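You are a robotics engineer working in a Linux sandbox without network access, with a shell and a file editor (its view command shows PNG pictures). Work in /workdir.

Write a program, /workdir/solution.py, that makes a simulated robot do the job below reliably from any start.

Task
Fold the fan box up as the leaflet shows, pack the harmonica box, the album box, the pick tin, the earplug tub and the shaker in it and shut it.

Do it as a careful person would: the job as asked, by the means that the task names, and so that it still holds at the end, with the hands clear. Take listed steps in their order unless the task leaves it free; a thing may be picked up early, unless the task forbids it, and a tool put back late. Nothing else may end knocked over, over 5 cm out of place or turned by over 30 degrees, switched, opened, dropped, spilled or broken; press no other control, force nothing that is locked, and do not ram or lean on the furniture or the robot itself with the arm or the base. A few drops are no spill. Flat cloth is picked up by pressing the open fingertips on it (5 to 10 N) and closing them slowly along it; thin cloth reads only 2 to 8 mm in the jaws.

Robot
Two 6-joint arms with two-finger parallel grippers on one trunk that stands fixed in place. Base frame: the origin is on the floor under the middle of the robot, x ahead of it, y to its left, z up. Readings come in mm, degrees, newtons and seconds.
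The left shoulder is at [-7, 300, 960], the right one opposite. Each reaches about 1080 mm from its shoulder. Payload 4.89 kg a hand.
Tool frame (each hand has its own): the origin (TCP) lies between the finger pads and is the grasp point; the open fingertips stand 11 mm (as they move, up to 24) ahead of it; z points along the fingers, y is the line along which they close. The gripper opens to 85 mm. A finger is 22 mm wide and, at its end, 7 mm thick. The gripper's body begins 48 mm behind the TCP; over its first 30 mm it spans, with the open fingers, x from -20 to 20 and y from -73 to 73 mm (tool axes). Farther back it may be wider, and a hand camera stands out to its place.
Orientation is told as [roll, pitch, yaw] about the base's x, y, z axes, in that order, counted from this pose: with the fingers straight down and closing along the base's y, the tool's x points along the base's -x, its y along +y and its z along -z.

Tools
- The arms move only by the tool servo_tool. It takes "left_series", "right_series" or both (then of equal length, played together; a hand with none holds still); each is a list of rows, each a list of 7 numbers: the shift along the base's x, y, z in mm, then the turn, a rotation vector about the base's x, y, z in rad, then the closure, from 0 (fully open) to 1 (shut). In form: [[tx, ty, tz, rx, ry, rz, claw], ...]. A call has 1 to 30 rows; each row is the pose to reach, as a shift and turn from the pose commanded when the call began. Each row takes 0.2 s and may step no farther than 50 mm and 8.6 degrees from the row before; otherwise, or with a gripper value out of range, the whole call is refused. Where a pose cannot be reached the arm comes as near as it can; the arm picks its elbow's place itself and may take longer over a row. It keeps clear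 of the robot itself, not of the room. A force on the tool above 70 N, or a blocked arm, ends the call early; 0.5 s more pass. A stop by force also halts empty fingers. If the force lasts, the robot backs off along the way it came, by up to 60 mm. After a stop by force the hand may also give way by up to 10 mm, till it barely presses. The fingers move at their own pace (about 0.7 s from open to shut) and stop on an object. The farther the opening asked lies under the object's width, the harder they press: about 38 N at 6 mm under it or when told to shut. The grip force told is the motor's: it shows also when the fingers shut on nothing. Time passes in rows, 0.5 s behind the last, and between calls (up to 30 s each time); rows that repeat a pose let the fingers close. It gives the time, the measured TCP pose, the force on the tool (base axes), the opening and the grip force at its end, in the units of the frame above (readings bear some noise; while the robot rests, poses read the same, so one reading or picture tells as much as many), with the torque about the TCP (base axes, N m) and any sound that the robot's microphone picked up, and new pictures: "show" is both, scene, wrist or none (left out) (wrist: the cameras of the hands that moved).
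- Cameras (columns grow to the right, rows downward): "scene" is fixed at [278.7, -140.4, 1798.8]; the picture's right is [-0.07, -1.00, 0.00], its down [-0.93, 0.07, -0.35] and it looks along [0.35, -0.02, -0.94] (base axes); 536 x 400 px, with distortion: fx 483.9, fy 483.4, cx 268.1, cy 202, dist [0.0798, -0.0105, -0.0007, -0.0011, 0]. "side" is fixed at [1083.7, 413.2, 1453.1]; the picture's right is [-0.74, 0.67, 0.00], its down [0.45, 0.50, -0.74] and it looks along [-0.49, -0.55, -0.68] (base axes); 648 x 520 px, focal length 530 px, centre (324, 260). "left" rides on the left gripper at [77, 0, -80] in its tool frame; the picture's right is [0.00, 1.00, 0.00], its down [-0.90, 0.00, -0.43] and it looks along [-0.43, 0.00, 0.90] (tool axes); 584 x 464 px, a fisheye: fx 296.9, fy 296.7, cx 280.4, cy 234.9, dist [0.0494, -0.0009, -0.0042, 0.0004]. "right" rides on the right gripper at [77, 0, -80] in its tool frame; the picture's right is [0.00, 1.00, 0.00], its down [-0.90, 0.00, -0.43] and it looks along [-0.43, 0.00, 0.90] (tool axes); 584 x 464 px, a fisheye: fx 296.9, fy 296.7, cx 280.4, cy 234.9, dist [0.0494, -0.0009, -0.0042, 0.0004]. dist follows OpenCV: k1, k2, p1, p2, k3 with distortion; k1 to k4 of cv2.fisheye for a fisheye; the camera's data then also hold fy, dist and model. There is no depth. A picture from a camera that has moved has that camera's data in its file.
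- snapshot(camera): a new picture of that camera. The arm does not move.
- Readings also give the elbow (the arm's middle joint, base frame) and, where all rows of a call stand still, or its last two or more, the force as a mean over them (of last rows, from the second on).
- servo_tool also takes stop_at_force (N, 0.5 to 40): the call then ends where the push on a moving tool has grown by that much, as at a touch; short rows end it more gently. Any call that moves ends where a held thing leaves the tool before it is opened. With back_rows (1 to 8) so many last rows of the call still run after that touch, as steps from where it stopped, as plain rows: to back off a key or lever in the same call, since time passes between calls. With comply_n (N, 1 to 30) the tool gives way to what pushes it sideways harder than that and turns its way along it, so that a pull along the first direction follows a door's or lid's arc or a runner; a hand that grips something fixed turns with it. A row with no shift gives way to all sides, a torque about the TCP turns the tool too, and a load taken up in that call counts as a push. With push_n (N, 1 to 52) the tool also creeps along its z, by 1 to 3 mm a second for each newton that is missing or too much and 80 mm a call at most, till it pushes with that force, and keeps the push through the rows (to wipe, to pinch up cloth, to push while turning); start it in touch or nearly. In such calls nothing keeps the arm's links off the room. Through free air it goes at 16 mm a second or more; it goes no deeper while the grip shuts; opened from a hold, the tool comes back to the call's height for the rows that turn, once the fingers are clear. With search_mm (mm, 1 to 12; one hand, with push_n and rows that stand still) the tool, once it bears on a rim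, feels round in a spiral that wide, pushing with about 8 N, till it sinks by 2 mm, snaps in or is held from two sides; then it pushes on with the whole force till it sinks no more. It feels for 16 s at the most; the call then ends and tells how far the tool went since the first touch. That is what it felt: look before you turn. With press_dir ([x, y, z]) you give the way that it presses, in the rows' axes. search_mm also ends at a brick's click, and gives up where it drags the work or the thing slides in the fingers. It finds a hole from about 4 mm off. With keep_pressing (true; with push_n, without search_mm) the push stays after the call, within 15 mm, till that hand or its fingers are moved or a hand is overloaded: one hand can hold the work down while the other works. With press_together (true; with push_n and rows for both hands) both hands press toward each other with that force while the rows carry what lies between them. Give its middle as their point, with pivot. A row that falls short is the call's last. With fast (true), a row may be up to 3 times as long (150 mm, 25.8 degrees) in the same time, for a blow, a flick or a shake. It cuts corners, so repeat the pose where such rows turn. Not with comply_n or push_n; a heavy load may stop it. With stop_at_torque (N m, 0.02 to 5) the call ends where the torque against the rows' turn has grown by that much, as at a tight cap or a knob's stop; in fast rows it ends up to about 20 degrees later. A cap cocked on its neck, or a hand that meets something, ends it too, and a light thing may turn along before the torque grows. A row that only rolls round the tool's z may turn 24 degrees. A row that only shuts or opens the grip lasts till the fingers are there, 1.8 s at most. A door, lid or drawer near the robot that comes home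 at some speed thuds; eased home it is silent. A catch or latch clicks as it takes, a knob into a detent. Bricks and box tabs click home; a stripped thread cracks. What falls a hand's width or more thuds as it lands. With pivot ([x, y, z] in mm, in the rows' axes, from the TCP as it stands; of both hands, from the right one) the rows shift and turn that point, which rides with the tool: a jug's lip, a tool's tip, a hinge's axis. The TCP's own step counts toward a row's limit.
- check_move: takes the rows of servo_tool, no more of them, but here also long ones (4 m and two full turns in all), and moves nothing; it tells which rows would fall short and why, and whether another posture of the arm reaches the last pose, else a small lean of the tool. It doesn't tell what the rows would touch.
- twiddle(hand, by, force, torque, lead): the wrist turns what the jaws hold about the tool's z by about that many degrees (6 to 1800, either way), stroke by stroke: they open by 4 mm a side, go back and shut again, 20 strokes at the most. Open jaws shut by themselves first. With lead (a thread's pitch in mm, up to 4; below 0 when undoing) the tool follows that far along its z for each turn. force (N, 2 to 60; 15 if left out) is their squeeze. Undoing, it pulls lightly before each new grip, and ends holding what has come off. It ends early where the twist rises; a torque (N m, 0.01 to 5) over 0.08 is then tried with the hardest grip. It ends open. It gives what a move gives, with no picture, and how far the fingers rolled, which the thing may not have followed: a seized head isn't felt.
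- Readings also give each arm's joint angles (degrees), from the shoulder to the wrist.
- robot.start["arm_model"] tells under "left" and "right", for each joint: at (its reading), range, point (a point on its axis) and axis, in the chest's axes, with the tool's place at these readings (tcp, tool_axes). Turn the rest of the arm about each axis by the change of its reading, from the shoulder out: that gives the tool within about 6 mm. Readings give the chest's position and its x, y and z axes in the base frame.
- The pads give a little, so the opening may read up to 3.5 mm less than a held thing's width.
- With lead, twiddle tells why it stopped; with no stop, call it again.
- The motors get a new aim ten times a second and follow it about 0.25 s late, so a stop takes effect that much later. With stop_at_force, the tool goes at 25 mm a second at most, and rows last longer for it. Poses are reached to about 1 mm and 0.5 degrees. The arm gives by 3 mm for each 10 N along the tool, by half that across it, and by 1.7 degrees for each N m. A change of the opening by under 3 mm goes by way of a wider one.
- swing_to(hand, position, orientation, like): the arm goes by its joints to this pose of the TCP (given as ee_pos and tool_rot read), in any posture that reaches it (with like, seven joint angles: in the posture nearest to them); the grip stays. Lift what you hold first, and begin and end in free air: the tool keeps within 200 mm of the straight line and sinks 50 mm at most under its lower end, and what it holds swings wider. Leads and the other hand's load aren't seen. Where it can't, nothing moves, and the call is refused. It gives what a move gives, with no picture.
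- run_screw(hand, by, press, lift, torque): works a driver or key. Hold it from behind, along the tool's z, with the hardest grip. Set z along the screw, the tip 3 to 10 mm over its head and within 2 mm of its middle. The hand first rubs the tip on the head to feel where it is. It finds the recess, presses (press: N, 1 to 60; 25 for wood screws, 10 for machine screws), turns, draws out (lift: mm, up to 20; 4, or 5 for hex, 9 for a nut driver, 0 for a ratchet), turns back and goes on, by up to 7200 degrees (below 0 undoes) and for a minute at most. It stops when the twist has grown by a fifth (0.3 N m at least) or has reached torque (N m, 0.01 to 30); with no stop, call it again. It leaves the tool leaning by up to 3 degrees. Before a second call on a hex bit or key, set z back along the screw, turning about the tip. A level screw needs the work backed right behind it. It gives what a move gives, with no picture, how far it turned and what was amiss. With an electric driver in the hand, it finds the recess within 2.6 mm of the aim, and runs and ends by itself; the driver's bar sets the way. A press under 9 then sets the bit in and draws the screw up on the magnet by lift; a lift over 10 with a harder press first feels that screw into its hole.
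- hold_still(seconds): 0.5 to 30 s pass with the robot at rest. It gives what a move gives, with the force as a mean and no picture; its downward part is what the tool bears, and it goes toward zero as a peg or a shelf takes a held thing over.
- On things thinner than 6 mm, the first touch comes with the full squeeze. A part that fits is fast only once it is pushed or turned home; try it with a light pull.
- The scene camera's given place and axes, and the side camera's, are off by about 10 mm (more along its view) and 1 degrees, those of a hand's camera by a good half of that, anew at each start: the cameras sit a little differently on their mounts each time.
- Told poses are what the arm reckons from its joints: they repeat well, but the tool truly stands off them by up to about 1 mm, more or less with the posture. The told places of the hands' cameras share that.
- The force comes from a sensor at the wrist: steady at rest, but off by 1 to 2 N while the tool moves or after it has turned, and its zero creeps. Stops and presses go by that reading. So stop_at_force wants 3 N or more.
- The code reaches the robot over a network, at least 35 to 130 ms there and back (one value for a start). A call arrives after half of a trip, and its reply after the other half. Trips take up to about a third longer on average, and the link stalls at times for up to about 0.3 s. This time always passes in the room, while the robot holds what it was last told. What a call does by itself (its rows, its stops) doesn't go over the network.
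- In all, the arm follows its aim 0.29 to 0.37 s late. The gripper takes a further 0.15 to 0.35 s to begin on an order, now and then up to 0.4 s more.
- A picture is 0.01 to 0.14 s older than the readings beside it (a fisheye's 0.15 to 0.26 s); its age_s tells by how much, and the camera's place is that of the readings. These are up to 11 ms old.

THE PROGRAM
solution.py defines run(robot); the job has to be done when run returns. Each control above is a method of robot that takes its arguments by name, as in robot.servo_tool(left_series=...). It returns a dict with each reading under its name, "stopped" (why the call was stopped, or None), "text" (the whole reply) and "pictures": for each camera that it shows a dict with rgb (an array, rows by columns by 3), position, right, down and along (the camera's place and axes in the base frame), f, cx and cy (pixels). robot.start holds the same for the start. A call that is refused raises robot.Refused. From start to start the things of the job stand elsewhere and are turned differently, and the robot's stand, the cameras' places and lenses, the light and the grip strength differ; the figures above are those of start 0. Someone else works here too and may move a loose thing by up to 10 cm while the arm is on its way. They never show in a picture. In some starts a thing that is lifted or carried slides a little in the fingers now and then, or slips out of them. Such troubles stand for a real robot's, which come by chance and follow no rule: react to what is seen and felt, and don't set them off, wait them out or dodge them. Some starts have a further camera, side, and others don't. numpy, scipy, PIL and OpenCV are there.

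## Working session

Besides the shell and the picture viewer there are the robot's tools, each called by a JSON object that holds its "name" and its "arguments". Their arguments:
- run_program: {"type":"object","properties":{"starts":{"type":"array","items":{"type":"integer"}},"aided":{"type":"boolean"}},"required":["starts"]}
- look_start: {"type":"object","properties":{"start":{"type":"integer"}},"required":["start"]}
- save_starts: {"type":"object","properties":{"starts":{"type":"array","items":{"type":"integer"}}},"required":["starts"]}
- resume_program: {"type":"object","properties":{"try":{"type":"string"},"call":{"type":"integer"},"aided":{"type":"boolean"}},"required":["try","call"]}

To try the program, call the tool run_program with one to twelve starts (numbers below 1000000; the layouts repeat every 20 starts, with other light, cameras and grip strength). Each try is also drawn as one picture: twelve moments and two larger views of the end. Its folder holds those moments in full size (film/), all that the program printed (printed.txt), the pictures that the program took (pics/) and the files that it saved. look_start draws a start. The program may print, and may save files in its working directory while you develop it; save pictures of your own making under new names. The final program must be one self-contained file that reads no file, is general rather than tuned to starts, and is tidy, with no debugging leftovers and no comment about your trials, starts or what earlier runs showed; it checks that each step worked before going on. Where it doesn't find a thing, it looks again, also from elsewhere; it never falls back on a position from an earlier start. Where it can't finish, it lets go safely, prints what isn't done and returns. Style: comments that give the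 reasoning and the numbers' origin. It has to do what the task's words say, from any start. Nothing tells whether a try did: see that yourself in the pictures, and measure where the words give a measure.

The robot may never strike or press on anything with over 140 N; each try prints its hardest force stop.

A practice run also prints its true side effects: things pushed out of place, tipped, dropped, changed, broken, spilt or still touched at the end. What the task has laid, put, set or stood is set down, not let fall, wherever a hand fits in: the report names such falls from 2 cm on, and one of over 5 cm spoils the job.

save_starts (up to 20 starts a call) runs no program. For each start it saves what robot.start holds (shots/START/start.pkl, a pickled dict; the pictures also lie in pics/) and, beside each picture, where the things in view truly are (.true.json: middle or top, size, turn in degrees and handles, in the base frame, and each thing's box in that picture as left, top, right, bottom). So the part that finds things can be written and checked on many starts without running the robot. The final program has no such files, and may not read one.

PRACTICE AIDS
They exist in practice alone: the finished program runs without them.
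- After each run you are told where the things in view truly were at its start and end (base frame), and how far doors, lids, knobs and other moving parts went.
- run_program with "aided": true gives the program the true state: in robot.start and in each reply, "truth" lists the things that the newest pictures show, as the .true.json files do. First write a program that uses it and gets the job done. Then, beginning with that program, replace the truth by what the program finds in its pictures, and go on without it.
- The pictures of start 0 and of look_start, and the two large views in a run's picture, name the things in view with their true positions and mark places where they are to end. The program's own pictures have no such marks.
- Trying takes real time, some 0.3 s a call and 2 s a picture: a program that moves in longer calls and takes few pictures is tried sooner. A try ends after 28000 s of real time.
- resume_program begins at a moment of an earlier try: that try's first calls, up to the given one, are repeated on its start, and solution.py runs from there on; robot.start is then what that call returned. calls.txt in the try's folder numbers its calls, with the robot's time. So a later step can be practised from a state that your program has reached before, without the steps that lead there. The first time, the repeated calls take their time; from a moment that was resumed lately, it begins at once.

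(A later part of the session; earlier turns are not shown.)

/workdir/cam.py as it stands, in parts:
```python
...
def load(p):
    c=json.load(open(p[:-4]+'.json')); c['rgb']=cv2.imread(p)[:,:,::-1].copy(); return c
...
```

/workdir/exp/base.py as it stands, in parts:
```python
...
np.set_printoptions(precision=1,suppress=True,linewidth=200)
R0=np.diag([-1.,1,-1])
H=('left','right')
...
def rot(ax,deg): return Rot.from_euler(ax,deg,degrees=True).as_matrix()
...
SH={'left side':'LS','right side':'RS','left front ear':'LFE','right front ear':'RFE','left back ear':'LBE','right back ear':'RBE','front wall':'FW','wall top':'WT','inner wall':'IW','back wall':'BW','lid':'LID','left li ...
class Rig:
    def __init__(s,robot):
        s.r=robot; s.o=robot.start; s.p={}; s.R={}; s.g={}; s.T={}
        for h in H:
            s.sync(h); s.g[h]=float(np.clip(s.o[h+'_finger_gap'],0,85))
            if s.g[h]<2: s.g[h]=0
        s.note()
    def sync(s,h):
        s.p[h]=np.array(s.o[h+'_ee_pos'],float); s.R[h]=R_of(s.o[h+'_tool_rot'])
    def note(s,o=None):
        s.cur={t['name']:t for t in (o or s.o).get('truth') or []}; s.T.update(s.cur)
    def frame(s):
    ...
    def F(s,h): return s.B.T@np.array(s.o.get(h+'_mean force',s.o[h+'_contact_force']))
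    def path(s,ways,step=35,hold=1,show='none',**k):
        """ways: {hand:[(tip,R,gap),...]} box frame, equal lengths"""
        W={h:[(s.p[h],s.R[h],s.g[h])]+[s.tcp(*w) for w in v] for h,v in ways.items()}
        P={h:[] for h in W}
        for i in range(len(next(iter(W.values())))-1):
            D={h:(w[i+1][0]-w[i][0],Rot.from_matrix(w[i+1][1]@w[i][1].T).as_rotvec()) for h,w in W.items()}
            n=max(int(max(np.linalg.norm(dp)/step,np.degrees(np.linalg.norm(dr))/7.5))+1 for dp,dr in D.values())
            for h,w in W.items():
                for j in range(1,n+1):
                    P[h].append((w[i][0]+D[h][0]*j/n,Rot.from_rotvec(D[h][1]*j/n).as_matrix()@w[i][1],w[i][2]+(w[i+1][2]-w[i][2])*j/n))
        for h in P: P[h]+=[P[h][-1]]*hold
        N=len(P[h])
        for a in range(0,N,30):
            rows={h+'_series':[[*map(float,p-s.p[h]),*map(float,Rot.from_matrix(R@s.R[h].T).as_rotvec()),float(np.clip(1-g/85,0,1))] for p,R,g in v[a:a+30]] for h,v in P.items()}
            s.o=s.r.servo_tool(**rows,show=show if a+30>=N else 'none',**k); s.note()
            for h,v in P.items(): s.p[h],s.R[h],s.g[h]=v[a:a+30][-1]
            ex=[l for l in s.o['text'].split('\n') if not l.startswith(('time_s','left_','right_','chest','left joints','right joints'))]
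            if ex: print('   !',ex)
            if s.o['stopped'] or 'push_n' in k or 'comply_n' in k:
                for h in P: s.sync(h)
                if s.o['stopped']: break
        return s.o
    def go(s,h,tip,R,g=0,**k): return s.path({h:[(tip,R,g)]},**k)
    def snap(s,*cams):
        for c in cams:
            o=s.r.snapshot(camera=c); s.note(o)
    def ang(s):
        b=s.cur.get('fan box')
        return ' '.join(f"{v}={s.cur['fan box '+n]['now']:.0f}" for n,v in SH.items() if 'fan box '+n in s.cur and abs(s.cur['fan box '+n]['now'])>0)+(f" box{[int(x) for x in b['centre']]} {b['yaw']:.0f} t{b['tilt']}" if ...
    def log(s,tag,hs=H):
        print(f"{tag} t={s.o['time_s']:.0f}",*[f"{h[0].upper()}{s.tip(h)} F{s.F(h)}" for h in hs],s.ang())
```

{"name": "run_program", "arguments": {"starts": [3], "aided": true}}

```text
start 3: the program ran to its end; ended at 127 s after 68 calls; force stops 0; side effects: fan box is still touched; picture: runs/003_start3/film.png
truly, at the start (base frame, mm): fan box middle [577.0, 20.0, 741.0], turned 1.0 degrees; harmonica box middle [567.0, -400.0, 751.0], turned 107.0 degrees; fan box inside top [577.0, 21.0, 743.0], turned 1.0 degrees; album box middle [662.0, -233.0, 749.0], turned 90.0 degrees; pick tin middle [511.0, -273.0, 749.0], turned -18.0 degrees; earplug tub middle [584.0, -268.0, 750.0], turned -86.0 degrees; shaker middle [647.0, -404.0, 751.0], turned -58.0 degrees; fan box left side middle [461.0, 17.0, 741.0], turned to 0.0 degrees (shut 90.0, open 0.0); fan box back wall middle [574.0, 140.0, 741.0], turned to -0.0 degrees (shut 90.0, open 0.0); fan box right side middle [692.0, 22.0, 741.0], turned to 0.0 degrees (shut 90.0, open 0.0); fan box left back ear middle [459.0, 137.0, 741.0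], turned to 0.0 degrees (shut 90.0, open 0.0); fan box front wall middle [579.0, -101.0, 741.0], turned to -0.0 degrees (shut 90.0, open 0.0); fan box right back ear middle [689.0, 142.0, 741.0], turned to 0.0 degrees (shut 90.0, open 0.0); fan box wall top middle [580.0, -128.0, 741.0], turned to -0.0 degrees (shut 90.0, open 0.0); fan box left front ear middle [464.0, -105.0, 741.0], turned to -0.0 degrees (shut 90.0, open 0.0); fan box right front ear middle [695.0, -100.0, 741.0], turned to -0.0 degrees (shut 90.0, open 0.0)
truly, at the end (base frame, mm): fan box middle [580.0, 20.0, 741.0], turned 2.0 degrees; harmonica box middle [567.0, -400.0, 751.0], turned 107.0 degrees; fan box inside top [579.0, 22.0, 743.0], turned 2.0 degrees; album box middle [662.0, -233.0, 749.0], turned 90.0 degrees; pick tin middle [511.0, -273.0, 749.0], turned -18.0 degrees; earplug tub middle [584.0, -268.0, 750.0], turned -86.0 degrees; shaker middle [647.0, -404.0, 751.0], turned -58.0 degrees; fan box back wall middle [575.0, 141.0, 741.0], turned to 0.0 degrees (shut 90.0, open 0.0); fan box left side middle [464.0, 15.0, 742.0], turned to 1.0 degrees (shut 90.0, open 0.0); fan box left front ear middle [469.0, -107.0, 742.0], turned to -0.0 degrees (shut 90.0, open 0.0); fan box right back ear middle [690.0, 145.0, 742.0], turned to 0.0 degrees (shut 90.0, open 0.0); fan box right side middle [695.0, 25.0, 742.0], turned to 0.0 degrees (shut 90.0, open 0.0); fan box left back ear middle [459.0, 135.0, 742.0], turned to 0.0 degrees (shut 90.0, open 0.0); fan box lid middle [570.0, 256.0, 741.0], turned to -0.0 degrees (shut 90.0, open 0.0); fan box front wall middle [584.0, -101.0, 741.0], turned to -0.0 degrees (shut 90.0, open 0.0); fan box right lid wing middle [676.0,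 264.0, 741.0], turned to 0.0 degrees (shut 90.0, open 0.0)
truly, parts that move: fan box left side turns from 90 (shut) to 0 (open) degrees: 0 at the start, 0 to 2.6 on the way, 1 at the end; fan box back wall turns from 90 (shut) to 0 (open) degrees: -0 at the start, -0 to -0 on the way, 0 at the end; fan box right side turns from 90 (shut) to 0 (open) degrees: 0 at the start, 0 to 0 on the way, 0 at the end; fan box left back ear turns from 90 (shut) to 0 (open) degrees: 0 at the start, 0 to 0 on the way, 0 at the end; fan box front wall turns from 90 (shut) to 0 (open) degrees: -0 at the start, -0 to -0 on the way, -0 at the end; fan box right back ear turns from 90 (shut) to 0 (open) degrees: 0 at the start, 0 to 0 on the way, 0 at the end; fan box wall top turns from 90 (shut) to 0 (open) degrees: -0 at the start, -0 to -0 on the way, -0 at the end; fan box left front ear turns from 90 (shut) to 0 (open) degrees: -0 at the start, -0 to -0 on the way, -0 at the end
 -40.6    1.1] F[-5.1 -2.   1. ]  box[579, 20, 741] 2 t0
r 43.500000000000114
th5 t=50 L[21.  60.4  4.5] F[0.5 1.9 6.1] R[-146.8  -40.6    4.1] F[-2.8 -1.  -1.4] LS=3 box[580, 20, 741] 2 t0
th10 t=52 L[20.8 60.3  4.4] F[-0.   1.4  6.4] R[-145.9  -40.6    8.2] F[ 0.1  0.1 -0.2] LS=1 box[580, 20, 741] 2 t0
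th20 t=54 L[20.8 60.3  4.4] F[-0.4  1.2  6.5] R[-143.8  -40.3   15.8] F[-0.   0.5 -0.5] LS=1 box[580, 20, 741] 2 t0
th30 t=56 L[20.7 60.3  4.4] F[-0.4  1.   6.7] R[-140.9  -40.3   22.1] F[-0.3  0.4 -0.5] LS=1 box[580, 20, 741] 2 t0
th45 t=58 L[20.7 60.3  4.4] F[-0.7  1.   6.9] R[-134.5  -40.4   31.3] F[-0.   0.  -0.3] LS=1 box[580, 20, 741] 2 t0
th60 t=60 L[20.6 60.2  4.4] F[-1.   0.9  6.9] R[-125.6  -40.1   38.6] F[ 0.1  0.1 -0.3] LS=1 box[580, 20, 741] 2 t0
x-110 t=62 L[20.6 60.2  4.4] F[-1.1  1.1  7. ] R[-110.1  -40.5   30. ] F[0.3 0.1 0.3] LS=1 box[580, 20, 741] 2 t0
   rel t=65 L[20.6 60.2  4.4] F[-1.1  1.2  6.4] R[-149.5  -40.6   35. ] F[ 0.2 -0.1 -0.2] LS=1 box[580, 20, 741] 2 t0
x-103 t=68 L[20.5 60.2  4.4] F[-1.3  1.1  7. ] R[-103.3  -40.5   30.2] F[ 0.3  0.5 -0.1] LS=1 box[580, 20, 741] 2 t0
   rel t=71 L[20.5 60.2  4.4] F[-1.6  1.6  7.2] R[-150.1  -40.8   34.4] F[ 0.1 -0.1 -0.1] LS=1 box[580, 20, 741] 2 t0
x-97 t=74 L[20.5 60.2  4.4] F[-2.   1.4  7.3] R[-97.2 -40.6  29.5] F[0.  0.3 0.2] LS=1 box[580, 20, 741] 2 t0
   rel t=77 L[20.5 60.2  4.4] F[-1.6  1.2  6.9] R[-150.4  -40.3   35. ] F[ 0.2  0.3 -0.4] LS=1 box[580, 20, 741] 2 t0
x-91 t=81 L[20.4 60.3  4.4] F[-1.7  0.8  6.8] R[-91.1 -40.5  30.3] F[-0.1  0.4 -0.5] LS=1 box[580, 20, 741] 2 t0
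   rel t=84 L[20.4 60.3  4.4] F[-1.4  0.9  6.8] R[-149.9  -40.3   34.6] F[ 0.3  0.2 -0.2] LS=1 box[580, 20, 741] 2 t0
x-85 t=88 L[20.4 60.2  4.4] F[-2.3  0.5  6.8] R[-85.2 -40.3  29.9] F[ 0.1  0.6 -0. ] LS=1 box[580, 20, 741] 2 t0
   rel t=91 L[20.4 60.2  4.4] F[-2.4  0.7  7.2] R[-150.1  -40.3   34.6] F[ 0.4  0.2 -0.3] LS=1 box[580, 20, 741] 2 t0
x-78 t=95 L[20.4 60.2  4.4] F[-2.2  0.9  7. ] R[-78.3 -40.5  29.7] F[-0.2  0.4 -0. ] LS=1 box[580, 20, 741] 2 t0
   rel t=98 L[20.1 60.1  4.1] F[-2.1  1.1  6.5] R[-149.8  -40.5   35.3] F[0.3 0.6 0. ] LS=1 box[580, 20, 741] 2 t0
x-70 t=103 L[20.1 60.1  4.1] F[-2.4  1.2  6.4] R[-70.  -40.2  30.5] F[-0.4  0.8 -0.1] LS=1 box[580, 20, 741] 2 t0
   rel t=107 L[20.1 60.1  4.1] F[-2.2  1.2  6.4] R[-150.   -40.4   34.8] F[0.4 0.5 0.1] LS=1 box[580, 20, 741] 2 t0
later t=127 L[20.  60.1  4.1] F[-2.3  1.2  6.5] R[-150.   -40.4   34.8] F[0.4 0.4 0. ] LS=1 box[580, 20, 741] 2 t0
```

```bash
cd /workdir; cat $(ls -d runs/* | tail -1)/printed.txt
```

```text
frame [576.8  19.8 740. ] 1.22
frame [576.9  19.7 740. ] 1.22
['fan box', 'harmonica box', 'fan box inside', 'album box', 'pick tin', 'earplug tub', 'shaker', 'fan box lid flap', 'fan box lid', 'fan box right lid wing', 'fan box left lid wing', 'fan box left front ear', 'fan box back wall', 'fan box inner wall', 'fan box right back ear', 'fan box left back ear']
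above t=6 L[19.5 59.9 20. ] F[-2.1  0.4  0.4] R[-160.2 -299.8  249.7] F[-0.   0.4  0.1]  box[577, 20, 741] 1 t0
z6 t=8 L[19.5 59.8 10.2] F[-2.9  0.4  0.7]  box[577, 20, 741] 1 t0
z4 t=10 L[19.3 60.   8.2] F[-3.   0.1  0.9]  box[577, 20, 741] 1 t0
z3 t=11 L[19.4 60.   7.2] F[-2.8  0.6  1.2]  box[577, 20, 741] 1 t0
z2 t=13 L[19.5 59.9  6.3] F[-2.3  0.7  0.9]  box[577, 20, 741] 1 t0
z1 t=14 L[19.4 59.5  5.3] F[-2.2  1.2  1.4]  box[577, 20, 741] 1 t0
z0 t=16 L[19.4 59.6  4.9] F[-2.3  0.7  3.2]  box[577, 20, 741] 1 t0
z-2 t=17 L[19.5 59.9  3.8] F[-3.7  0.5  8.3]  box[577, 20, 741] 1 t0
r t=22 L[19.5 59.9  3.9] F[-3.9  0.4  7.8] R[-160.1  -40.7   10.5] F[0.5 0.6 0.1]  box[577, 20, 741] 1 t0
z2 t=24 R[-160.   -39.6    2.3] F[0.6 0.1 0.3]  box[577, 20, 741] 1 t0
z1 t=25 R[-160.4  -39.7    1.3] F[ 0.3 -0.  -0.1]  box[577, 20, 741] 1 t0
z0 t=27 R[-160.4  -39.7    0.6] F[0.4 0.  0.4]  box[577, 20, 741] 1 t0
z-1 t=28 R[-160.5  -39.7   -0.2] F[0.1 0.2 0.8]  box[577, 20, 741] 1 t0
z-2 t=30 R[-160.2  -39.7   -0.2] F[-1.  -0.4  4.5]  box[577, 20, 741] 1 t0
z0.7 t=31 R[-160.1  -39.8    0.7] F[-0.  -0.2  0.1]  box[577, 20, 741] 1 t0
x-153.0 t=33 L[19.6 60.   4. ] F[-3.6  0.6  7.2] R[-153.1  -40.3    0.8] F[-0.2  0.1  0. ]  box[577, 20, 741] 1 t0
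x-152.3 t=34 L[19.6 60.   4. ] F[-3.4  0.6  7.2] R[-152.1  -40.6    0.9] F[-0.5  0.6 -0. ]  box[577, 20, 741] 1 t0
x-151.6 t=36 L[19.6 60.   4. ] F[-3.5  0.6  7.3] R[-152.   -40.6    1. ] F[-0.4  0.5 -0.1]  box[577, 20, 741] 1 t0
x-150.9 t=38 L[19.6 60.   4. ] F[-3.7  0.7  7.2] R[-151.5  -40.5    0.8] F[-0.2  0.5 -0.2]  box[577, 20, 741] 1 t0
x-150.2 t=39 L[19.6 60.   4. ] F[-3.4  0.5  7. ] R[-150.7  -40.5    1.1] F[-1.6  0.7 -0. ]  box[577, 20, 741] 1 t0
x-149.5 t=41 L[20.1 60.3  4. ] F[-2.4  0.6  6.7] R[-150.2  -40.4    1.1] F[-2.8 -0.2  0.2]  box[577, 20, 741] 1 t0
x-148.8 t=42 L[20.2 60.3  4.3] F[-1.8  0.5  6.7] R[-150.1  -40.4    1.1] F[-2.6  0.2 -0.1]  box[577, 20, 741] 1 t0
x-148.1 t=44 L[20.6 60.4  4.3] F[-0.6  1.3  6.9] R[-149.   -41.     1.1] F[-4.  -0.3  0.4]  box[578, 20, 741] 2 t0
x-147.4 t=45 L[20.6 60.4  4.3] F[-0.4  1.3  7. ] R[-149.   -40.7    1.1] F[-4.  -1.7  0.4]  box[578, 20, 741] 2 t0
x-146.7 t=47 L[20.9 60.4  4.5] F[0.  2.  6.3] R[-148.1  -40.7    1.1] F[-4.8 -1.8  0.7]  box[579, 20, 741] 2 t0
x-146.0 t=48 L[21.  60.7  4.5] F[0.2 2.2 6. ] R[-147.6  -40.6    1.1] F[-5.1 -2.   1. ]  box[579, 20, 741] 2 t0
r 43.500000000000114
th5 t=50 L[21.  60.4  4.5] F[0.5 1.9 6.1] R[-146.8  -40.6    4.1] F[-2.8 -1.  -1.4] LS=3 box[580, 20, 741] 2 t0
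th10 t=52 L[20.8 60.3  4.4] F[-0.   1.4  6.4] R[-145.9  -40.6    8.2] F[ 0.1  0.1 -0.2] LS=1 box[580, 20, 741] 2 t0
th20 t=54 L[20.8 60.3  4.4] F[-0.4  1.2  6.5] R[-143.8  -40.3   15.8] F[-0.   0.5 -0.5] LS=1 box[580, 20, 741] 2 t0
th30 t=56 L[20.7 60.3  4.4] F[-0.4  1.   6.7] R[-140.9  -40.3   22.1] F[-0.3  0.4 -0.5] LS=1 box[580, 20, 741] 2 t0
th45 t=58 L[20.7 60.3  4.4] F[-0.7  1.   6.9] R[-134.5  -40.4   31.3] F[-0.   0.  -0.3] LS=1 box[580, 20, 741] 2 t0
th60 t=60 L[20.6 60.2  4.4] F[-1.   0.9  6.9] R[-125.6  -40.1   38.6] F[ 0.1  0.1 -0.3] LS=1 box[580, 20, 741] 2 t0
x-110 t=62 L[20.6 60.2  4.4] F[-1.1  1.1  7. ] R[-110.1  -40.5   30. ] F[0.3 0.1 0.3] LS=1 box[580, 20, 741] 2 t0
   rel t=65 L[20.6 60.2  4.4] F[-1.1  1.2  6.4] R[-149.5  -40.6   35. ] F[ 0.2 -0.1 -0.2] LS=1 box[580, 20, 741] 2 t0
x-103 t=68 L[20.5 60.2  4.4] F[-1.3  1.1  7. ] R[-103.3  -40.5   30.2] F[ 0.3  0.5 -0.1] LS=1 box[580, 20, 741] 2 t0
   rel t=71 L[20.5 60.2  4.4] F[-1.6  1.6  7.2] R[-150.1  -40.8   34.4] F[ 0.1 -0.1 -0.1] LS=1 box[580, 20, 741] 2 t0
x-97 t=74 L[20.5 60.2  4.4] F[-2.   1.4  7.3] R[-97.2 -40.6  29.5] F[0.  0.3 0.2] LS=1 box[580, 20, 741] 2 t0
   rel t=77 L[20.5 60.2  4.4] F[-1.6  1.2  6.9] R[-150.4  -40.3   35. ] F[ 0.2  0.3 -0.4] LS=1 box[580, 20, 741] 2 t0
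x-91 t=81 L[20.4 60.3  4.4] F[-1.7  0.8  6.8] R[-91.1 -40.5  30.3] F[-0.1  0.4 -0.5] LS=1 box[580, 20, 741] 2 t0
   rel t=84 L[20.4 60.3  4.4] F[-1.4  0.9  6.8] R[-149.9  -40.3   34.6] F[ 0.3  0.2 -0.2] LS=1 box[580, 20, 741] 2 t0
x-85 t=88 L[20.4 60.2  4.4] F[-2.3  0.5  6.8] R[-85.2 -40.3  29.9] F[ 0.1  0.6 -0. ] LS=1 box[580, 20, 741] 2 t0
   rel t=91 L[20.4 60.2  4.4] F[-2.4  0.7  7.2] R[-150.1  -40.3   34.6] F[ 0.4  0.2 -0.3] LS=1 box[580, 20, 741] 2 t0
x-78 t=95 L[20.4 60.2  4.4] F[-2.2  0.9  7. ] R[-78.3 -40.5  29.7] F[-0.2  0.4 -0. ] LS=1 box[580, 20, 741] 2 t0
   rel t=98 L[20.1 60.1  4.1] F[-2.1  1.1  6.5] R[-149.8  -40.5   35.3] F[0.3 0.6 0. ] LS=1 box[580, 20, 741] 2 t0
x-70 t=103 L[20.1 60.1  4.1] F[-2.4  1.2  6.4] R[-70.  -40.2  30.5] F[-0.4  0.8 -0.1] LS=1 box[580, 20, 741] 2 t0
   rel t=107 L[20.1 60.1  4.1] F[-2.2  1.2  6.4] R[-150.   -40.4   34.8] F[0.4 0.5 0.1] LS=1 box[580, 20, 741] 2 t0
later t=127 L[20.  60.1  4.1] F[-2.3  1.2  6.5] R[-150.   -40.4   34.8] F[0.4 0.4 0. ] LS=1 box[580, 20, 741] 2 t0
```

```bash
cd /workdir && python3 - <<'E'
s=open('exp/base.py').read()
s=s.replace("R0=np.diag","_L=open('log.txt','w')\ndef print(*a):\n    _L.write(' '.join(map(str,a))+'\\n'); _L.flush()\nR0=np.diag",1)
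open('exp/base.py','w').write(s)
E
cat > exp/e1.py <<'E'
def run(robot):
    a=Rig(robot); a.frame()
    RL=rot('x',-35)@R0; RR=R0
    a.path({'left':[((30,60,100),RL,0),((30,20,10),RL,0)],'right':[((-160,-200,150),RR,0),((-158,-20,20),RR,0)]})
    a.path({'left':[((30,20,-5),RL,0)],'right':[((-155,-20,0),RR,0)]},step=5,hold=3); a.log('down')
    for x in (-151,-149,-147,-145):
        a.go('right',(x,-20,0),RR,hold=3); a.log(f'x{x:.1f}')
    r=-x-11-91.5
    for t in (3,6,10,20,30,45,60):
        q=np.radians(t)
        a.go('right',(-91.5-11-r*np.cos(q)-1.4*np.sin(q),-20,r*np.sin(q)),RR,hold=3,step=3); a.log(f'th{t}')
    a.snap('side','right')
    for x in (-110,-103,-97,-91,-85,-78,-70):
        a.go('right',(x,-20,30),RR,hold=3,step=8); a.log(f'x{x}')
        a.go('right',(-150,-20,35),RR,hold=1,step=15); a.log(f'   rel',[])
    a.o=robot.hold_still(seconds=15); a.snap('right'); a.log('later')
E
./mk exp/e1.py; cat > lg <<'E'
#!/bin/bash
cd /workdir; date; d=$(ls -d runs/* | tail -${1:-1}); for x in $d; do echo $x; cat $x/log.txt; done
E
chmod +x lg
```

```text
(no output)
```

{"name": "run_program", "arguments": {"starts": [3], "aided": true}}

```text
start 3: the program ran to its end; ended at 74 s after 31 calls; force stops 0; side effects: fan box is still touched; picture: runs/004_start3/film.png
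truly, at the start (base frame, mm): fan box middle [577.0, 20.0, 741.0], turned 1.0 degrees; harmonica box middle [567.0, -400.0, 751.0], turned 107.0 degrees; fan box inside top [577.0, 21.0, 743.0], turned 1.0 degrees; album box middle [662.0, -233.0, 749.0], turned 90.0 degrees; pick tin middle [511.0, -273.0, 749.0], turned -18.0 degrees; earplug tub middle [584.0, -268.0, 750.0], turned -86.0 degrees; shaker middle [647.0, -404.0, 751.0], turned -58.0 degrees; fan box left side middle [461.0, 17.0, 741.0], turned to 0.0 degrees (shut 90.0, open 0.0); fan box back wall middle [574.0, 140.0, 741.0], turned to -0.0 degrees (shut 90.0, open 0.0); fan box right side middle [692.0, 22.0, 741.0], turned to 0.0 degrees (shut 90.0, open 0.0); fan box left back ear middle [459.0, 137.0, 741.0], turned to 0.0 degrees (shut 90.0, open 0.0); fan box front wall middle [579.0, -101.0, 741.0], turned to -0.0 degrees (shut 90.0, open 0.0); fan box right back ear middle [689.0, 142.0, 741.0], turned to 0.0 degrees (shut 90.0, open 0.0); fan box wall top middle [580.0, -128.0, 741.0], turned to -0.0 degrees (shut 90.0, open 0.0); fan box left front ear middle [464.0, -105.0, 741.0], turned to -0.0 degrees (shut 90.0, open 0.0); fan box right front ear middle [695.0, -100.0, 741.0], turned to -0.0 degrees (shut 90.0, open 0.0)
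truly, at the end (base frame, mm): fan box middle [579.0, 20.0, 741.0], turned 2.0 degrees; harmonica box middle [567.0, -400.0, 751.0], turned 107.0 degrees; fan box inside top [579.0, 21.0, 743.0], turned 2.0 degrees; album box middle [662.0, -233.0, 749.0], turned 90.0 degrees; pick tin middle [511.0, -273.0, 749.0], turned -18.0 degrees; earplug tub middle [584.0, -268.0, 750.0], turned -86.0 degrees; shaker middle [647.0, -404.0, 751.0], turned -58.0 degrees; fan box left side middle [463.0, 17.0, 742.0], turned to 0.0 degrees (shut 90.0, open 0.0); fan box back wall middle [576.0, 140.0, 741.0], turned to 0.1 degrees (shut 90.0, open 0.0); fan box right side middle [695.0, 23.0, 742.0], turned to 0.1 degrees (shut 90.0, open 0.0); fan box left front ear middle [467.0, -106.0, 742.0], turned to -0.0 degrees (shut 90.0, open 0.0); fan box right back ear middle [691.0, 143.0, 742.0], turned to 0.1 degrees (shut 90.0, open 0.0); fan box left back ear middle [460.0, 137.0, 742.0], turned to 0.1 degrees (shut 90.0, open 0.0); fan box front wall middle [582.0, -101.0, 741.0], turned to 0.0 degrees (shut 90.0, open 0.0); fan box right front ear middle [698.0, -100.0, 742.0], turned to -0.0 degrees (shut 90.0, open 0.0); fan box wall top middle [583.0, -128.0, 742.0], turned to -0.0 degrees (shut 90.0, open 0.0)
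truly, parts that move: fan box left side turns from 90 (shut) to 0 (open) degrees: 0 at the start, 0 to 7 on the way, 0 at the end; fan box back wall turns from 90 (shut) to 0 (open) degrees: -0 at the start, -0 to 0.1 on the way, 0.1 at the end; fan box right side turns from 90 (shut) to 0 (open) degrees: 0 at the start, 0 to 0.1 on the way, 0.1 at the end; fan box left back ear turns from 90 (shut) to 0 (open) degrees: 0 at the start, 0 to 0.1 on the way, 0.1 at the end; fan box front wall turns from 90 (shut) to 0 (open) degrees: -0 at the start, -0 to -0 on the way, 0 at the end; fan box right back ear turns from 90 (shut) to 0 (open) degrees: 0 at the start, 0 to 0.1 on the way, 0.1 at the end; fan box wall top turns from 90 (shut) to 0 (open) degrees: -0 at the start, -0 to -0 on the way, -0 at the end; fan box left front ear turns from 90 (shut) to 0 (open) degrees: -0 at the start, -0 to -0 on the way, -0 at the end
```

```bash
/workdir/lg
```

```text
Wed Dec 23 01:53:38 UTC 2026
runs/004_start3
frame [576.8  19.8 740. ] 1.22
down t=6 L[29.5 19.7  3.6] F[-8.   1.5 23.1] R[-155.1  -20.3    0.7] F[-0.   0.3  0.1] BW=0 box[577, 20, 741] 1 t0
x-151.0 t=8 L[29.5 19.7  3.6] F[-7.9  1.4 23.7] R[-151.5  -19.7    0.1] F[0.  0.7 0.6] BW=0 box[577, 20, 741] 1 t0
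x-149.0 t=9 L[29.6 19.7  3.6] F[-7.6  1.1 23.3] R[-150.5  -19.8    0.4] F[-3.7  1.2  0.4] BW=0 box[577, 20, 741] 1 t0
x-147.0 t=11 L[30.2 19.6  3.7] F[-5.8  0.4 22.7] R[-149.7  -20.5    0.2] F[-6.4  1.3  0.3] BW=0 box[577, 20, 741] 1 t0
x-145.0 t=12 L[31.3 19.9  3.6] F[-2.2  0.4 22. ] R[-148.6  -20.8    0.4] F[-9.6 -1.   1.6] RBE=0 box[579, 20, 741] 1 t0
th3 t=14 L[31.6 19.9  3.6] F[-1.4  0.9 21.8] R[-148.3  -20.4    1.4] F[-9.6 -1.1 -0.7] LS=1 RBE=0 BW=0 box[579, 20, 741] 2 t0
th6 t=15 L[31.6 20.   3.6] F[-1.1  1.1 21.9] R[-148.4  -20.6    3.4] F[-7.1 -1.3 -1.8] LS=4 RBE=0 BW=0 box[579, 20, 741] 2 t0
th10 t=17 L[31.7 20.   3.6] F[-1.2  1.2 21.8] R[-147.8  -20.7    6.2] F[-6.6 -1.1 -2.6] LS=7 RS=0 RBE=0 BW=0 box[579, 20, 741] 2 t0
th20 t=19 L[31.8 20.   3.6] F[-1.1  1.2 22.2] R[-143.1  -20.5   14.8] F[-0.4  0.6 -0.5] RS=0 RBE=0 BW=0 box[579, 20, 741] 2 t0
th30 t=21 L[31.8 20.   3.6] F[-1.1  1.1 22.2] R[-140.3  -19.9   21.3] F[ 0.1  0.2 -0. ] RS=0 RBE=0 BW=0 box[579, 20, 741] 2 t0
th45 t=23 L[31.8 20.   3.6] F[-1.1  1.2 22.2] R[-133.3  -20.    30.3] F[ 0.2  0.3 -0.1] RS=0 RBE=0 BW=0 box[579, 20, 741] 2 t0
th60 t=25 L[31.8 20.   3.6] F[-1.   1.2 22.1] R[-124.9  -19.9   36.9] F[-0.1  0.1 -0.6] RS=0 RBE=0 BW=0 box[579, 20, 741] 2 t0
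x-110 t=27 L[31.8 20.   3.6] F[-1.1  1.  21.9] R[-110.1  -20.4   30. ] F[-0.5  0.1 -0. ] RS=0 RBE=0 BW=0 box[579, 20, 741] 2 t0
   rel t=29 RS=0 RBE=0 BW=0 box[579, 20, 741] 2 t0
x-103 t=32 L[31.8 20.   3.6] F[-1.3  0.8 21.9] R[-103.3  -20.7   29.8] F[ 0.  -0.   0.3] RS=0 RBE=0 BW=0 box[579, 20, 741] 2 t0
   rel t=33 RS=0 RBE=0 BW=0 box[579, 20, 741] 2 t0
x-97 t=36 L[31.7 20.   3.6] F[-1.5  0.9 22.2] R[-97.  -20.3  30.3] F[ 0.2  0.2 -0.3] RS=0 RBE=0 BW=0 box[579, 20, 741] 2 t0
   rel t=38 RS=0 RBE=0 BW=0 box[579, 20, 741] 2 t0
x-91 t=41 L[31.7 20.   3.6] F[-1.9  0.7 21.6] R[-91.4 -20.4  30.1] F[-0.4  0.3 -0. ] RS=0 LBE=0 RBE=0 BW=0 box[579, 20, 741] 2 t0
   rel t=42 RS=0 LBE=0 RBE=0 BW=0 box[579, 20, 741] 2 t0
x-85 t=46 L[31.7 20.   3.6] F[-1.5  0.5 21.9] R[-85.2 -20.2  30.4] F[-0.1  0.4 -0.3] RS=0 LBE=0 RBE=0 BW=0 box[579, 20, 741] 2 t0
   rel t=48 RS=0 LBE=0 RBE=0 BW=0 box[579, 20, 741] 2 t0
x-78 t=51 L[31.7 20.   3.6] F[-1.4  0.5 21.6] R[-78.1 -20.2  29.7] F[-0.2  0.4 -0.2] RS=0 LBE=0 RBE=0 BW=0 box[579, 20, 741] 2 t0
   rel t=53 RS=0 LBE=0 RBE=0 BW=0 box[579, 20, 741] 2 t0
x-70 t=56 L[31.7 20.   3.6] F[-1.5  0.2 21.5] R[-69.9 -20.4  30.7] F[0.1 0.2 0.1] RS=0 LBE=0 RBE=0 BW=0 box[579, 20, 741] 2 t0
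   rel t=58 RS=0 LBE=0 RBE=0 BW=0 box[579, 20, 741] 2 t0
later t=74 L[31.6 20.   3.6] F[-1.5  0.5 21.7] R[-150.   -20.2   35.3] F[ 0.5  0.1 -0.1] RS=0 LBE=0 RBE=0 BW=0 box[579, 20, 741] 2 t0
```

```bash
cd /workdir && sed -i "s/\['now'\])>0)/['now'])>0.5)/" exp/base.py && cat > exp/e1.py <<'E'
def run(robot):
    a=Rig(robot); a.frame()
    RL=rot('x',-30)@R0; RR=R0
    a.path({'left':[((30,60,100),RL,0),((30,20,10),RL,0)],'right':[((-160,-200,150),RR,0),((-158,0,20),RR,0)]},hold=3);a.log('free')
    a.path({'left':[((25,20,-9),RL,0)],'right':[((-155,10,1),RR,0)]},step=5,hold=3); a.log('down')
    for x in (-147,-142):
        a.go('right',(x,10,1),RR,hold=3); a.log(f'x{x:.1f}')
    r=-x-11-91.5
    for t in (4,8,12,16,20,25,30,45,60):
        q=np.radians(t)
        a.go('right',(-91.5-11-r*np.cos(q)-1.0*np.sin(q),10,1+r*np.sin(q)),RR,hold=2,step=3); a.log(f'th{t}')
        if a.F('right')[0]>-1.5: return
    a.snap('side','right')
    for x in (-110,-103,-97,-91,-85,-78,-70):
        a.go('right',(x,10,30),RR,hold=3,step=8); a.log(f'x{x}')
        a.go('right',(-150,10,35),RR,hold=1,step=15); a.log(f'   rel',[])
    a.o=robot.hold_still(seconds=15); a.snap('right'); a.log('later')
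E
./mk exp/e1.py
```

```text
(no output)
```

{"name": "run_program", "arguments": {"starts": [3], "aided": true}}

```text
start 3: the program ran to its end; ended at 72 s after 31 calls; force stops 0; side effects: fan box is still touched; picture: runs/005_start3/film.png
truly, at the start (base frame, mm): fan box middle [577.0, 20.0, 741.0], turned 1.0 degrees; harmonica box middle [567.0, -400.0, 751.0], turned 107.0 degrees; fan box inside top [577.0, 21.0, 743.0], turned 1.0 degrees; album box middle [662.0, -233.0, 749.0], turned 90.0 degrees; pick tin middle [511.0, -273.0, 749.0], turned -18.0 degrees; earplug tub middle [584.0, -268.0, 750.0], turned -86.0 degrees; shaker middle [647.0, -404.0, 751.0], turned -58.0 degrees; fan box left side middle [461.0, 17.0, 741.0], turned to 0.0 degrees (shut 90.0, open 0.0); fan box back wall middle [574.0, 140.0, 741.0], turned to -0.0 degrees (shut 90.0, open 0.0); fan box right side middle [692.0, 22.0, 741.0], turned to 0.0 degrees (shut 90.0, open 0.0); fan box left back ear middle [459.0, 137.0, 741.0], turned to 0.0 degrees (shut 90.0, open 0.0); fan box front wall middle [579.0, -101.0, 741.0], turned to -0.0 degrees (shut 90.0, open 0.0); fan box right back ear middle [689.0, 142.0, 741.0], turned to 0.0 degrees (shut 90.0, open 0.0); fan box wall top middle [580.0, -128.0, 741.0], turned to -0.0 degrees (shut 90.0, open 0.0); fan box left front ear middle [464.0, -105.0, 741.0], turned to -0.0 degrees (shut 90.0, open 0.0); fan box right front ear middle [695.0, -100.0, 741.0], turned to -0.0 degrees (shut 90.0, open 0.0)
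truly, at the end (base frame, mm): fan box middle [579.0, 19.0, 741.0], turned 1.0 degrees; harmonica box middle [567.0, -400.0, 751.0], turned 107.0 degrees; fan box inside top [579.0, 21.0, 743.0], turned 1.0 degrees; album box middle [662.0, -233.0, 749.0], turned 90.0 degrees; pick tin middle [511.0, -273.0, 749.0], turned -18.0 degrees; earplug tub middle [584.0, -268.0, 750.0], turned -86.0 degrees; shaker middle [647.0, -404.0, 751.0], turned -58.0 degrees; fan box left side middle [468.0, 17.0, 756.0], turned to 36.9 degrees (shut 90.0, open 0.0); fan box back wall middle [576.0, 140.0, 742.0], turned to 0.2 degrees (shut 90.0, open 0.0); fan box right side middle [694.0, 22.0, 742.0], turned to 0.1 degrees (shut 90.0, open 0.0); fan box left back ear middle [465.0, 137.0, 756.0], turned to 0.1 degrees (shut 90.0, open 0.0); fan box right back ear middle [691.0, 142.0, 742.0], turned to 0.3 degrees (shut 90.0, open 0.0); fan box left front ear middle [471.0, -105.0, 756.0], turned to 0.0 degrees (shut 90.0, open 0.0); fan box front wall middle [581.0, -101.0, 742.0], turned to 0.1 degrees (shut 90.0, open 0.0); fan box right front ear middle [697.0, -100.0, 742.0], turned to 0.0 degrees (shut 90.0, open 0.0); fan box wall top middle [582.0, -129.0, 742.0], turned to -0.0 degrees (shut 90.0, open 0.0)
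truly, parts that move: fan box left side turns from 90 (shut) to 0 (open) degrees: 0 at the start, 0 to 76.1 on the way, 36.9 at the end; fan box back wall turns from 90 (shut) to 0 (open) degrees: -0 at the start, -0 to 0.2 on the way, 0.2 at the end; fan box right side turns from 90 (shut) to 0 (open) degrees: 0 at the start, 0 to 0.1 on the way, 0.1 at the end; fan box left back ear turns from 90 (shut) to 0 (open) degrees: 0 at the start, 0 to 0.1 on the way, 0.1 at the end; fan box front wall turns from 90 (shut) to 0 (open) degrees: -0 at the start, -0 to 0.1 on the way, 0.1 at the end; fan box right back ear turns from 90 (shut) to 0 (open) degrees: 0 at the start, 0 to 0.3 on the way, 0.3 at the end; fan box wall top turns from 90 (shut) to 0 (open) degrees: -0 at the start, -0 to -0 on the way, -0 at the end; fan box left front ear turns from 90 (shut) to 0 (open) degrees: -0 at the start, -0 to -0 on the way, 0 at the end
```

```bash
/workdir/lg
```

```text
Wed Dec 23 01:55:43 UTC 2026
runs/005_start3
frame [576.8  19.8 740. ] 1.22
free t=4 L[29.8 19.7 10.2] F[-1.7  0.5  0.7] R[-158.2   -0.3   19.9] F[ 0.4  0.7 -0.3]  box[577, 20, 741] 1 t0
down t=6 L[28.3 20.2  3.1] F[ 1.7  2.5 26.3] R[-155.4    9.5    1.2] F[0.3 0.3 0.3]  box[577, 20, 741] 1 t0
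x-147.0 t=8 L[28.3 20.2  3.2] F[ 2.3  2.2 26. ] R[-150.9    9.9    1.1] F[-8.7  1.4  2. ]  box[577, 20, 741] 1 t0
x-142.0 t=10 L[29.5 20.1  3.1] F[ 3.7  1.8 25.1] R[-148.6    9.9    1.1] F[-17.9  -1.2   4. ]  box[578, 20, 741] 1 t0
th4 t=11 L[30.  20.1  3.1] F[ 4.4  1.7 25.1] R[-148.2    9.8    2.6] F[-16.3  -0.8  -0.5] LS=1 box[579, 20, 741] 1 t0
th8 t=12 L[30.  20.1  3.1] F[ 4.7  1.6 25.3] R[-148.1    9.7    4.8] F[-14.9  -0.6  -1.3] LS=4 box[579, 20, 741] 1 t0
th12 t=14 L[30.1 20.   3.1] F[ 4.8  1.9 25.2] R[-147.7    9.6    7.1] F[-14.1  -0.2  -1.5] LS=7 box[579, 20, 741] 1 t0
th16 t=15 L[30.1 20.   3.1] F[ 4.9  1.9 25.3] R[-147.2    9.9    9.6] F[-13.7   0.1  -1.6] LS=10 box[579, 20, 741] 1 t0
th20 t=16 L[30.2 19.9  3. ] F[ 5.1  1.9 25.1] R[-146.4    9.5   12.4] F[-14.9  -0.   -2. ] LS=14 box[579, 20, 741] 1 t0
th25 t=18 L[30.2 19.9  3. ] F[ 5.4  1.8 25.2] R[-145.6    9.7   15.4] F[-15.3   0.   -1.2] LS=17 box[579, 20, 741] 1 t0
th30 t=20 L[30.3 19.8  3. ] F[ 5.6  1.6 25.3] R[-144.     9.8   18.8] F[-15.8   0.3   0.1] LS=22 box[579, 20, 741] 1 t0
th45 t=22 L[30.3 19.8  3. ] F[ 6.1  1.8 25.2] R[-137.4    9.6   30.5] F[-16.4  -1.7   5.8] LS=38 box[579, 20, 741] 1 t0
th60 t=23 L[30.4 19.8  3. ] F[ 6.5  1.9 24.9] R[-127.7    9.5   39.4] F[-15.5  -3.5  13.1] LS=54 box[579, 20, 741] 1 t0
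x-110 t=25 L[30.3 19.9  3. ] F[ 7.5  1.9 23.9] R[-111.    10.1   46.6] F[-14.7  -6.2  38.6] LS=76 box[579, 20, 741] 1 t0
   rel t=27 LS=37 box[579, 20, 741] 1 t0
x-103 t=30 L[30.2 19.9  3. ] F[ 4.8  1.6 25.7] R[-103.2    9.5   30.4] F[-0.1  0.4 -0.3] LS=37 box[579, 20, 741] 1 t0
   rel t=31 LS=37 box[579, 20, 741] 1 t0
x-97 t=34 L[30.  19.8  3. ] F[ 4.5  1.6 25.7] R[-97.2   9.8  30.6] F[-0.2  0.3  0.1] LS=37 box[579, 20, 741] 1 t0
   rel t=36 LS=37 box[579, 20, 741] 1 t0
x-91 t=39 L[29.9 19.8  2.9] F[ 3.3  1.6 25.7] R[-91.2   9.7  30.5] F[-0.1  0.3 -0.3] LS=37 box[579, 20, 741] 1 t0
   rel t=40 LS=37 box[579, 20, 741] 1 t0
x-85 t=44 L[29.8 19.8  2.9] F[ 3.5  1.5 25.7] R[-85.4  10.4  29.6] F[-0.1  0.4 -0. ] LS=37 box[579, 20, 741] 1 t0
   rel t=46 LS=37 box[579, 20, 741] 1 t0
x-78 t=49 L[29.6 19.7  2.9] F[ 3.1  1.4 25.7] R[-78.5  10.1  30.9] F[-0.5  0.3 -0.1] LS=37 box[579, 20, 741] 1 t0
   rel t=51 LS=37 box[579, 20, 741] 1 t0
x-70 t=54 L[29.3 19.5  2.9] F[ 2.7  1.2 25.5] R[-70.1   9.9  30.6] F[ 0.1  0.1 -0.1] LS=37 box[579, 20, 741] 1 t0
   rel t=56 LS=37 box[579, 20, 741] 1 t0
later t=72 L[29.1 19.4  2.9] F[ 2.3  1.1 25.9] R[-150.1    9.4   35.2] F[ 0.5 -0.  -0.1] LS=37 box[579, 19, 741] 1 t0
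```

```bash
cd /workdir && python3 - <<'E'
s=open('exp/base.py').read()
s=s.replace("        s.note()\n    def sync","""        s.note(); s.hist={}
        if STATE:
            s.p,s.R,s.g,s.O,s.B,s.T=pickle.loads(STATE)
    def save(s):
        s.hist[s.o['time_s']]=pickle.dumps((s.p,s.R,s.g,s.O,s.B,s.T)); pickle.dump(s.hist,open('hist.pkl','wb'))
    def sync""",1)
s=s.replace("                if s.o['stopped']: break\n        return s.o","                if s.o['stopped']: break\n        s.save()\n        return s.o")
s=s.replace("t={s.o['time_s']:.0f}","t={s.o['time_s']:.1f}")
s=s.replace("class Rig:","STATE=None\nclass Rig:")
open('exp/base.py','w').write(s)
E
cat > res <<'E'
#!/usr/bin/env python3
import sys,pickle,glob
d=glob.glob(f'/workdir/runs/{sys.argv[1]}*')[0]; t=float(sys.argv[2])
h=pickle.load(open(d+'/hist.pkl','rb')); k=min(h,key=lambda x:abs(x-t))
open('/workdir/solution.py','a').write(f'\nSTATE={h[k]!r}\n')
L=[l.split() for l in open(d+'/calls.txt') if l[0].isdigit()]
print(d,k,min(L,key=lambda l:abs(float(l[1])-k)))
E
chmod +x res
cat > exp/e1.py <<'E'
def run(robot):
    a=Rig(robot); a.frame()
    RL=rot('x',-30)@R0; RR=R0
    a.path({'left':[((30,60,100),RL,0),((30,20,10),RL,0)],'right':[((-160,-200,150),RR,0),((-158,0,20),RR,0)]},hold=3);a.log('free')
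    a.path({'left':[((25,20,-9),RL,0)],'right':[((-155,10,1),RR,0)]},step=5,hold=3); a.log('down')
    r=40
    a.go('right',(-102.5-r,10,1),RR,step=3); a.log('press')
    a.path({'right':[((-102.5-r*np.cos(q),10,1+r*np.sin(q)),RR,0) for q in np.radians([5,10,20,30,40,50,58])]},step=4); a.log('lift')
    RT=rot('y',-35)@R0
    a.go('right',(-145,10,47),RR,step=6); a.log('rel')
    a.path({'right':[((-160,10,40),RR,0),((-160,-50,10),RT,0)]},step=20,show='wrist'); a.log('rel')
    def P(t,r=36):
        q=np.radians(t); return (-91.5-r*np.cos(q)-1.4*np.sin(q)-11*np.cos(.61),-50,max(8,1.4+r*np.sin(q)-1.4*np.cos(q)-11*np.sin(.61))),RT,0
    t0=10
    for t in (70,90,105,120,135,150):
        a.path({'right':[P(x) for x in np.linspace(t0,t,6)]},step=8,hold=3); a.log(f'th{t}',['right'])
        t0=t-55
        a.path({'right':[P(x) for x in np.linspace(t,t0,4)[1:]]},step=15,hold=3); a.log(f'   rel',['right'])
    a.o=robot.hold_still(seconds=20); a.snap('right'); a.log('later')
E
./mk exp/e1.py
```

```text
(no output)
```

{"name": "run_program", "arguments": {"starts": [3], "aided": true}}

```text
start 3: the program ran to its end; ended at 69 s after 20 calls; force stops 0; side effects: fan box is still touched; fan box left side is still touched; picture: runs/006_start3/film.png
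truly, at the start (base frame, mm): fan box middle [577.0, 20.0, 741.0], turned 1.0 degrees; harmonica box middle [567.0, -400.0, 751.0], turned 107.0 degrees; fan box inside top [577.0, 21.0, 743.0], turned 1.0 degrees; album box middle [662.0, -233.0, 749.0], turned 90.0 degrees; pick tin middle [511.0, -273.0, 749.0], turned -18.0 degrees; earplug tub middle [584.0, -268.0, 750.0], turned -86.0 degrees; shaker middle [647.0, -404.0, 751.0], turned -58.0 degrees; fan box left side middle [461.0, 17.0, 741.0], turned to 0.0 degrees (shut 90.0, open 0.0); fan box back wall middle [574.0, 140.0, 741.0], turned to -0.0 degrees (shut 90.0, open 0.0); fan box right side middle [692.0, 22.0, 741.0], turned to 0.0 degrees (shut 90.0, open 0.0); fan box left back ear middle [459.0, 137.0, 741.0], turned to 0.0 degrees (shut 90.0, open 0.0); fan box front wall middle [579.0, -101.0, 741.0], turned to -0.0 degrees (shut 90.0, open 0.0); fan box right back ear middle [689.0, 142.0, 741.0], turned to 0.0 degrees (shut 90.0, open 0.0); fan box wall top middle [580.0, -128.0, 741.0], turned to -0.0 degrees (shut 90.0, open 0.0); fan box left front ear middle [464.0, -105.0, 741.0], turned to -0.0 degrees (shut 90.0, open 0.0); fan box right front ear middle [695.0, -100.0, 741.0], turned to -0.0 degrees (shut 90.0, open 0.0)
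truly, at the end (base frame, mm): fan box middle [578.0, 20.0, 741.0], turned 1.0 degrees; harmonica box middle [567.0, -400.0, 751.0], turned 107.0 degrees; fan box inside top [578.0, 21.0, 743.0], turned 1.0 degrees; album box middle [662.0, -233.0, 749.0], turned 90.0 degrees; pick tin middle [511.0, -273.0, 749.0], turned -18.0 degrees; earplug tub middle [584.0, -268.0, 750.0], turned -86.0 degrees; shaker middle [647.0, -404.0, 751.0], turned -58.0 degrees; fan box left side middle [487.0, 17.0, 766.0], turned to 90.8 degrees (shut 90.0, open 0.0); fan box left front ear middle [490.0, -105.0, 766.0], turned to -0.3 degrees (shut 90.0, open 0.0); fan box back wall middle [575.0, 140.0, 741.0], turned to 0.1 degrees (shut 90.0, open 0.0); fan box right side middle [694.0, 22.0, 742.0], turned to 0.1 degrees (shut 90.0, open 0.0); fan box right back ear middle [691.0, 143.0, 742.0], turned to 0.1 degrees (shut 90.0, open 0.0); fan box front wall middle [581.0, -101.0, 742.0], turned to 0.0 degrees (shut 90.0, open 0.0); fan box left back ear middle [484.0, 137.0, 765.0], turned to -0.3 degrees (shut 90.0, open 0.0); fan box wall top middle [582.0, -129.0, 742.0], turned to -0.0 degrees (shut 90.0, open 0.0); fan box inner wall middle [583.0, -155.0, 742.0], turned to -0.0 degrees (shut 90.0, open 0.0)
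truly, parts that move: fan box left side turns from 90 (shut) to 0 (open) degrees: 0 at the start, 0 to 140.5 on the way, 90.8 at the end; fan box back wall turns from 90 (shut) to 0 (open) degrees: -0 at the start, -0 to 0.1 on the way, 0.1 at the end; fan box right side turns from 90 (shut) to 0 (open) degrees: 0 at the start, 0 to 0.1 on the way, 0.1 at the end; fan box left back ear turns from 90 (shut) to 0 (open) degrees: 0 at the start, -12.1 to 0.1 on the way, -0.3 at the end; fan box front wall turns from 90 (shut) to 0 (open) degrees: -0 at the start, -0 to 0.1 on the way, 0 at the end; fan box right back ear turns from 90 (shut) to 0 (open) degrees: 0 at the start, 0 to 0.1 on the way, 0.1 at the end; fan box wall top turns from 90 (shut) to 0 (open) degrees: -0 at the start, -0 to -0 on the way, -0 at the end; fan box left front ear turns from 90 (shut) to 0 (open) degrees: -0 at the start, -12.1 to -0 on the way, -0.3 at the end
```

```bash
/workdir/lg
```

```text
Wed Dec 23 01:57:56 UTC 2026
runs/006_start3
frame [576.8  19.8 740. ] 1.22
free t=4.1 L[29.4 19.7 10.5] F[-1.8  0.5  0.7] R[-158.     0.    19.4] F[ 0.4  0.8 -0.4]  box[577, 20, 741] 1 t0
down t=6.5 L[28.4 20.1  3.1] F[ 1.8 -0.2 26.2] R[-155.2    9.8    1.6] F[0.3 0.3 0.3]  box[577, 20, 741] 1 t0
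press t=8.4 L[29.6 20.2  3.1] F[ 2.8  1.6 25.6] R[-149.1    9.9    1.1] F[-18.3  -1.    3.6]  box[578, 20, 741] 1 t0
lift t=11.8 L[30.5 19.9  3. ] F[ 5.9  1.4 25.3] R[-128.5    9.7   39.2] F[-15.8  -3.2  12.6] LS=54 box[579, 20, 741] 1 t0
rel t=13.7 L[30.5 19.9  3. ] F[ 4.7  1.9 26.3] R[-144.8   10.2   47. ] F[ 0.6 -0.   0. ] LS=23 box[579, 20, 741] 1 t0
rel t=15.8 L[30.4 19.9  3. ] F[ 4.5  2.3 26.1] R[-160.2  -50.    10.3] F[ 0.9  0.4 -0.2] LS=23 box[579, 20, 741] 1 t0
th70 t=18.8 R[-115.8  -50.1   27.8] F[-5.1  0.2 -3.6] LS=64 box[579, 20, 741] 1 t0
   rel t=20.7 R[-135.9  -49.7    8.6] F[0.5 0.2 0.1] LS=31 box[579, 20, 741] 1 t0
th90 t=24.1 R[-103.1  -49.9   31.8] F[-5.  -0.5 -0.5] LS=85 box[579, 20, 741] 1 t0
   rel t=26.0 R[-131.1  -50.    15.1] F[ 0.7  0.1 -0.2] LS=42 box[579, 20, 741] 1 t0
th105 t=29.6 R[-94.1 -49.8  31.5] F[-4.6 -0.3  2. ] LS=99 box[579, 20, 741] 1 t0
   rel t=31.5 R[-125.2  -49.9   22. ] F[ 0.5 -0.  -0. ] LS=50 box[579, 20, 741] 1 t0
th120 t=35.0 R[-85.  -50.1  28.7] F[-4.3 -0.8  1.8] LS=114 box[579, 20, 741] 1 t0
   rel t=37.0 R[-117.5  -50.5   27.6] F[ 0.2  0.4 -0.2] LS=62 box[578, 20, 741] 1 t0
th135 t=40.5 R[-76.8 -49.9  24. ] F[-2.3  0.9  4.3] LS=129 box[578, 20, 741] 1 t0
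   rel t=42.5 R[-108.6  -50.5   31.2] F[-0.2 -0.1 -0.2] LS=77 box[578, 20, 741] 1 t0
th150 t=46.0 R[-71.5 -49.7  18.3] F[-5.5 -1.   9.6] LS=140 LFE=-12 LBE=-12 box[578, 20, 741] 1 t0
   rel t=48.0 R[-99.5 -50.3  31.4] F[-0.2  0.7 -0.8] LS=91 box[578, 20, 741] 1 t0
later t=68.6 L[29.3 19.7  2.8] F[ 2.8  1.  26.2] R[-99.6 -50.4  31.4] F[-0.5  0.4 -0.7] LS=91 box[578, 20, 741] 1 t0
```

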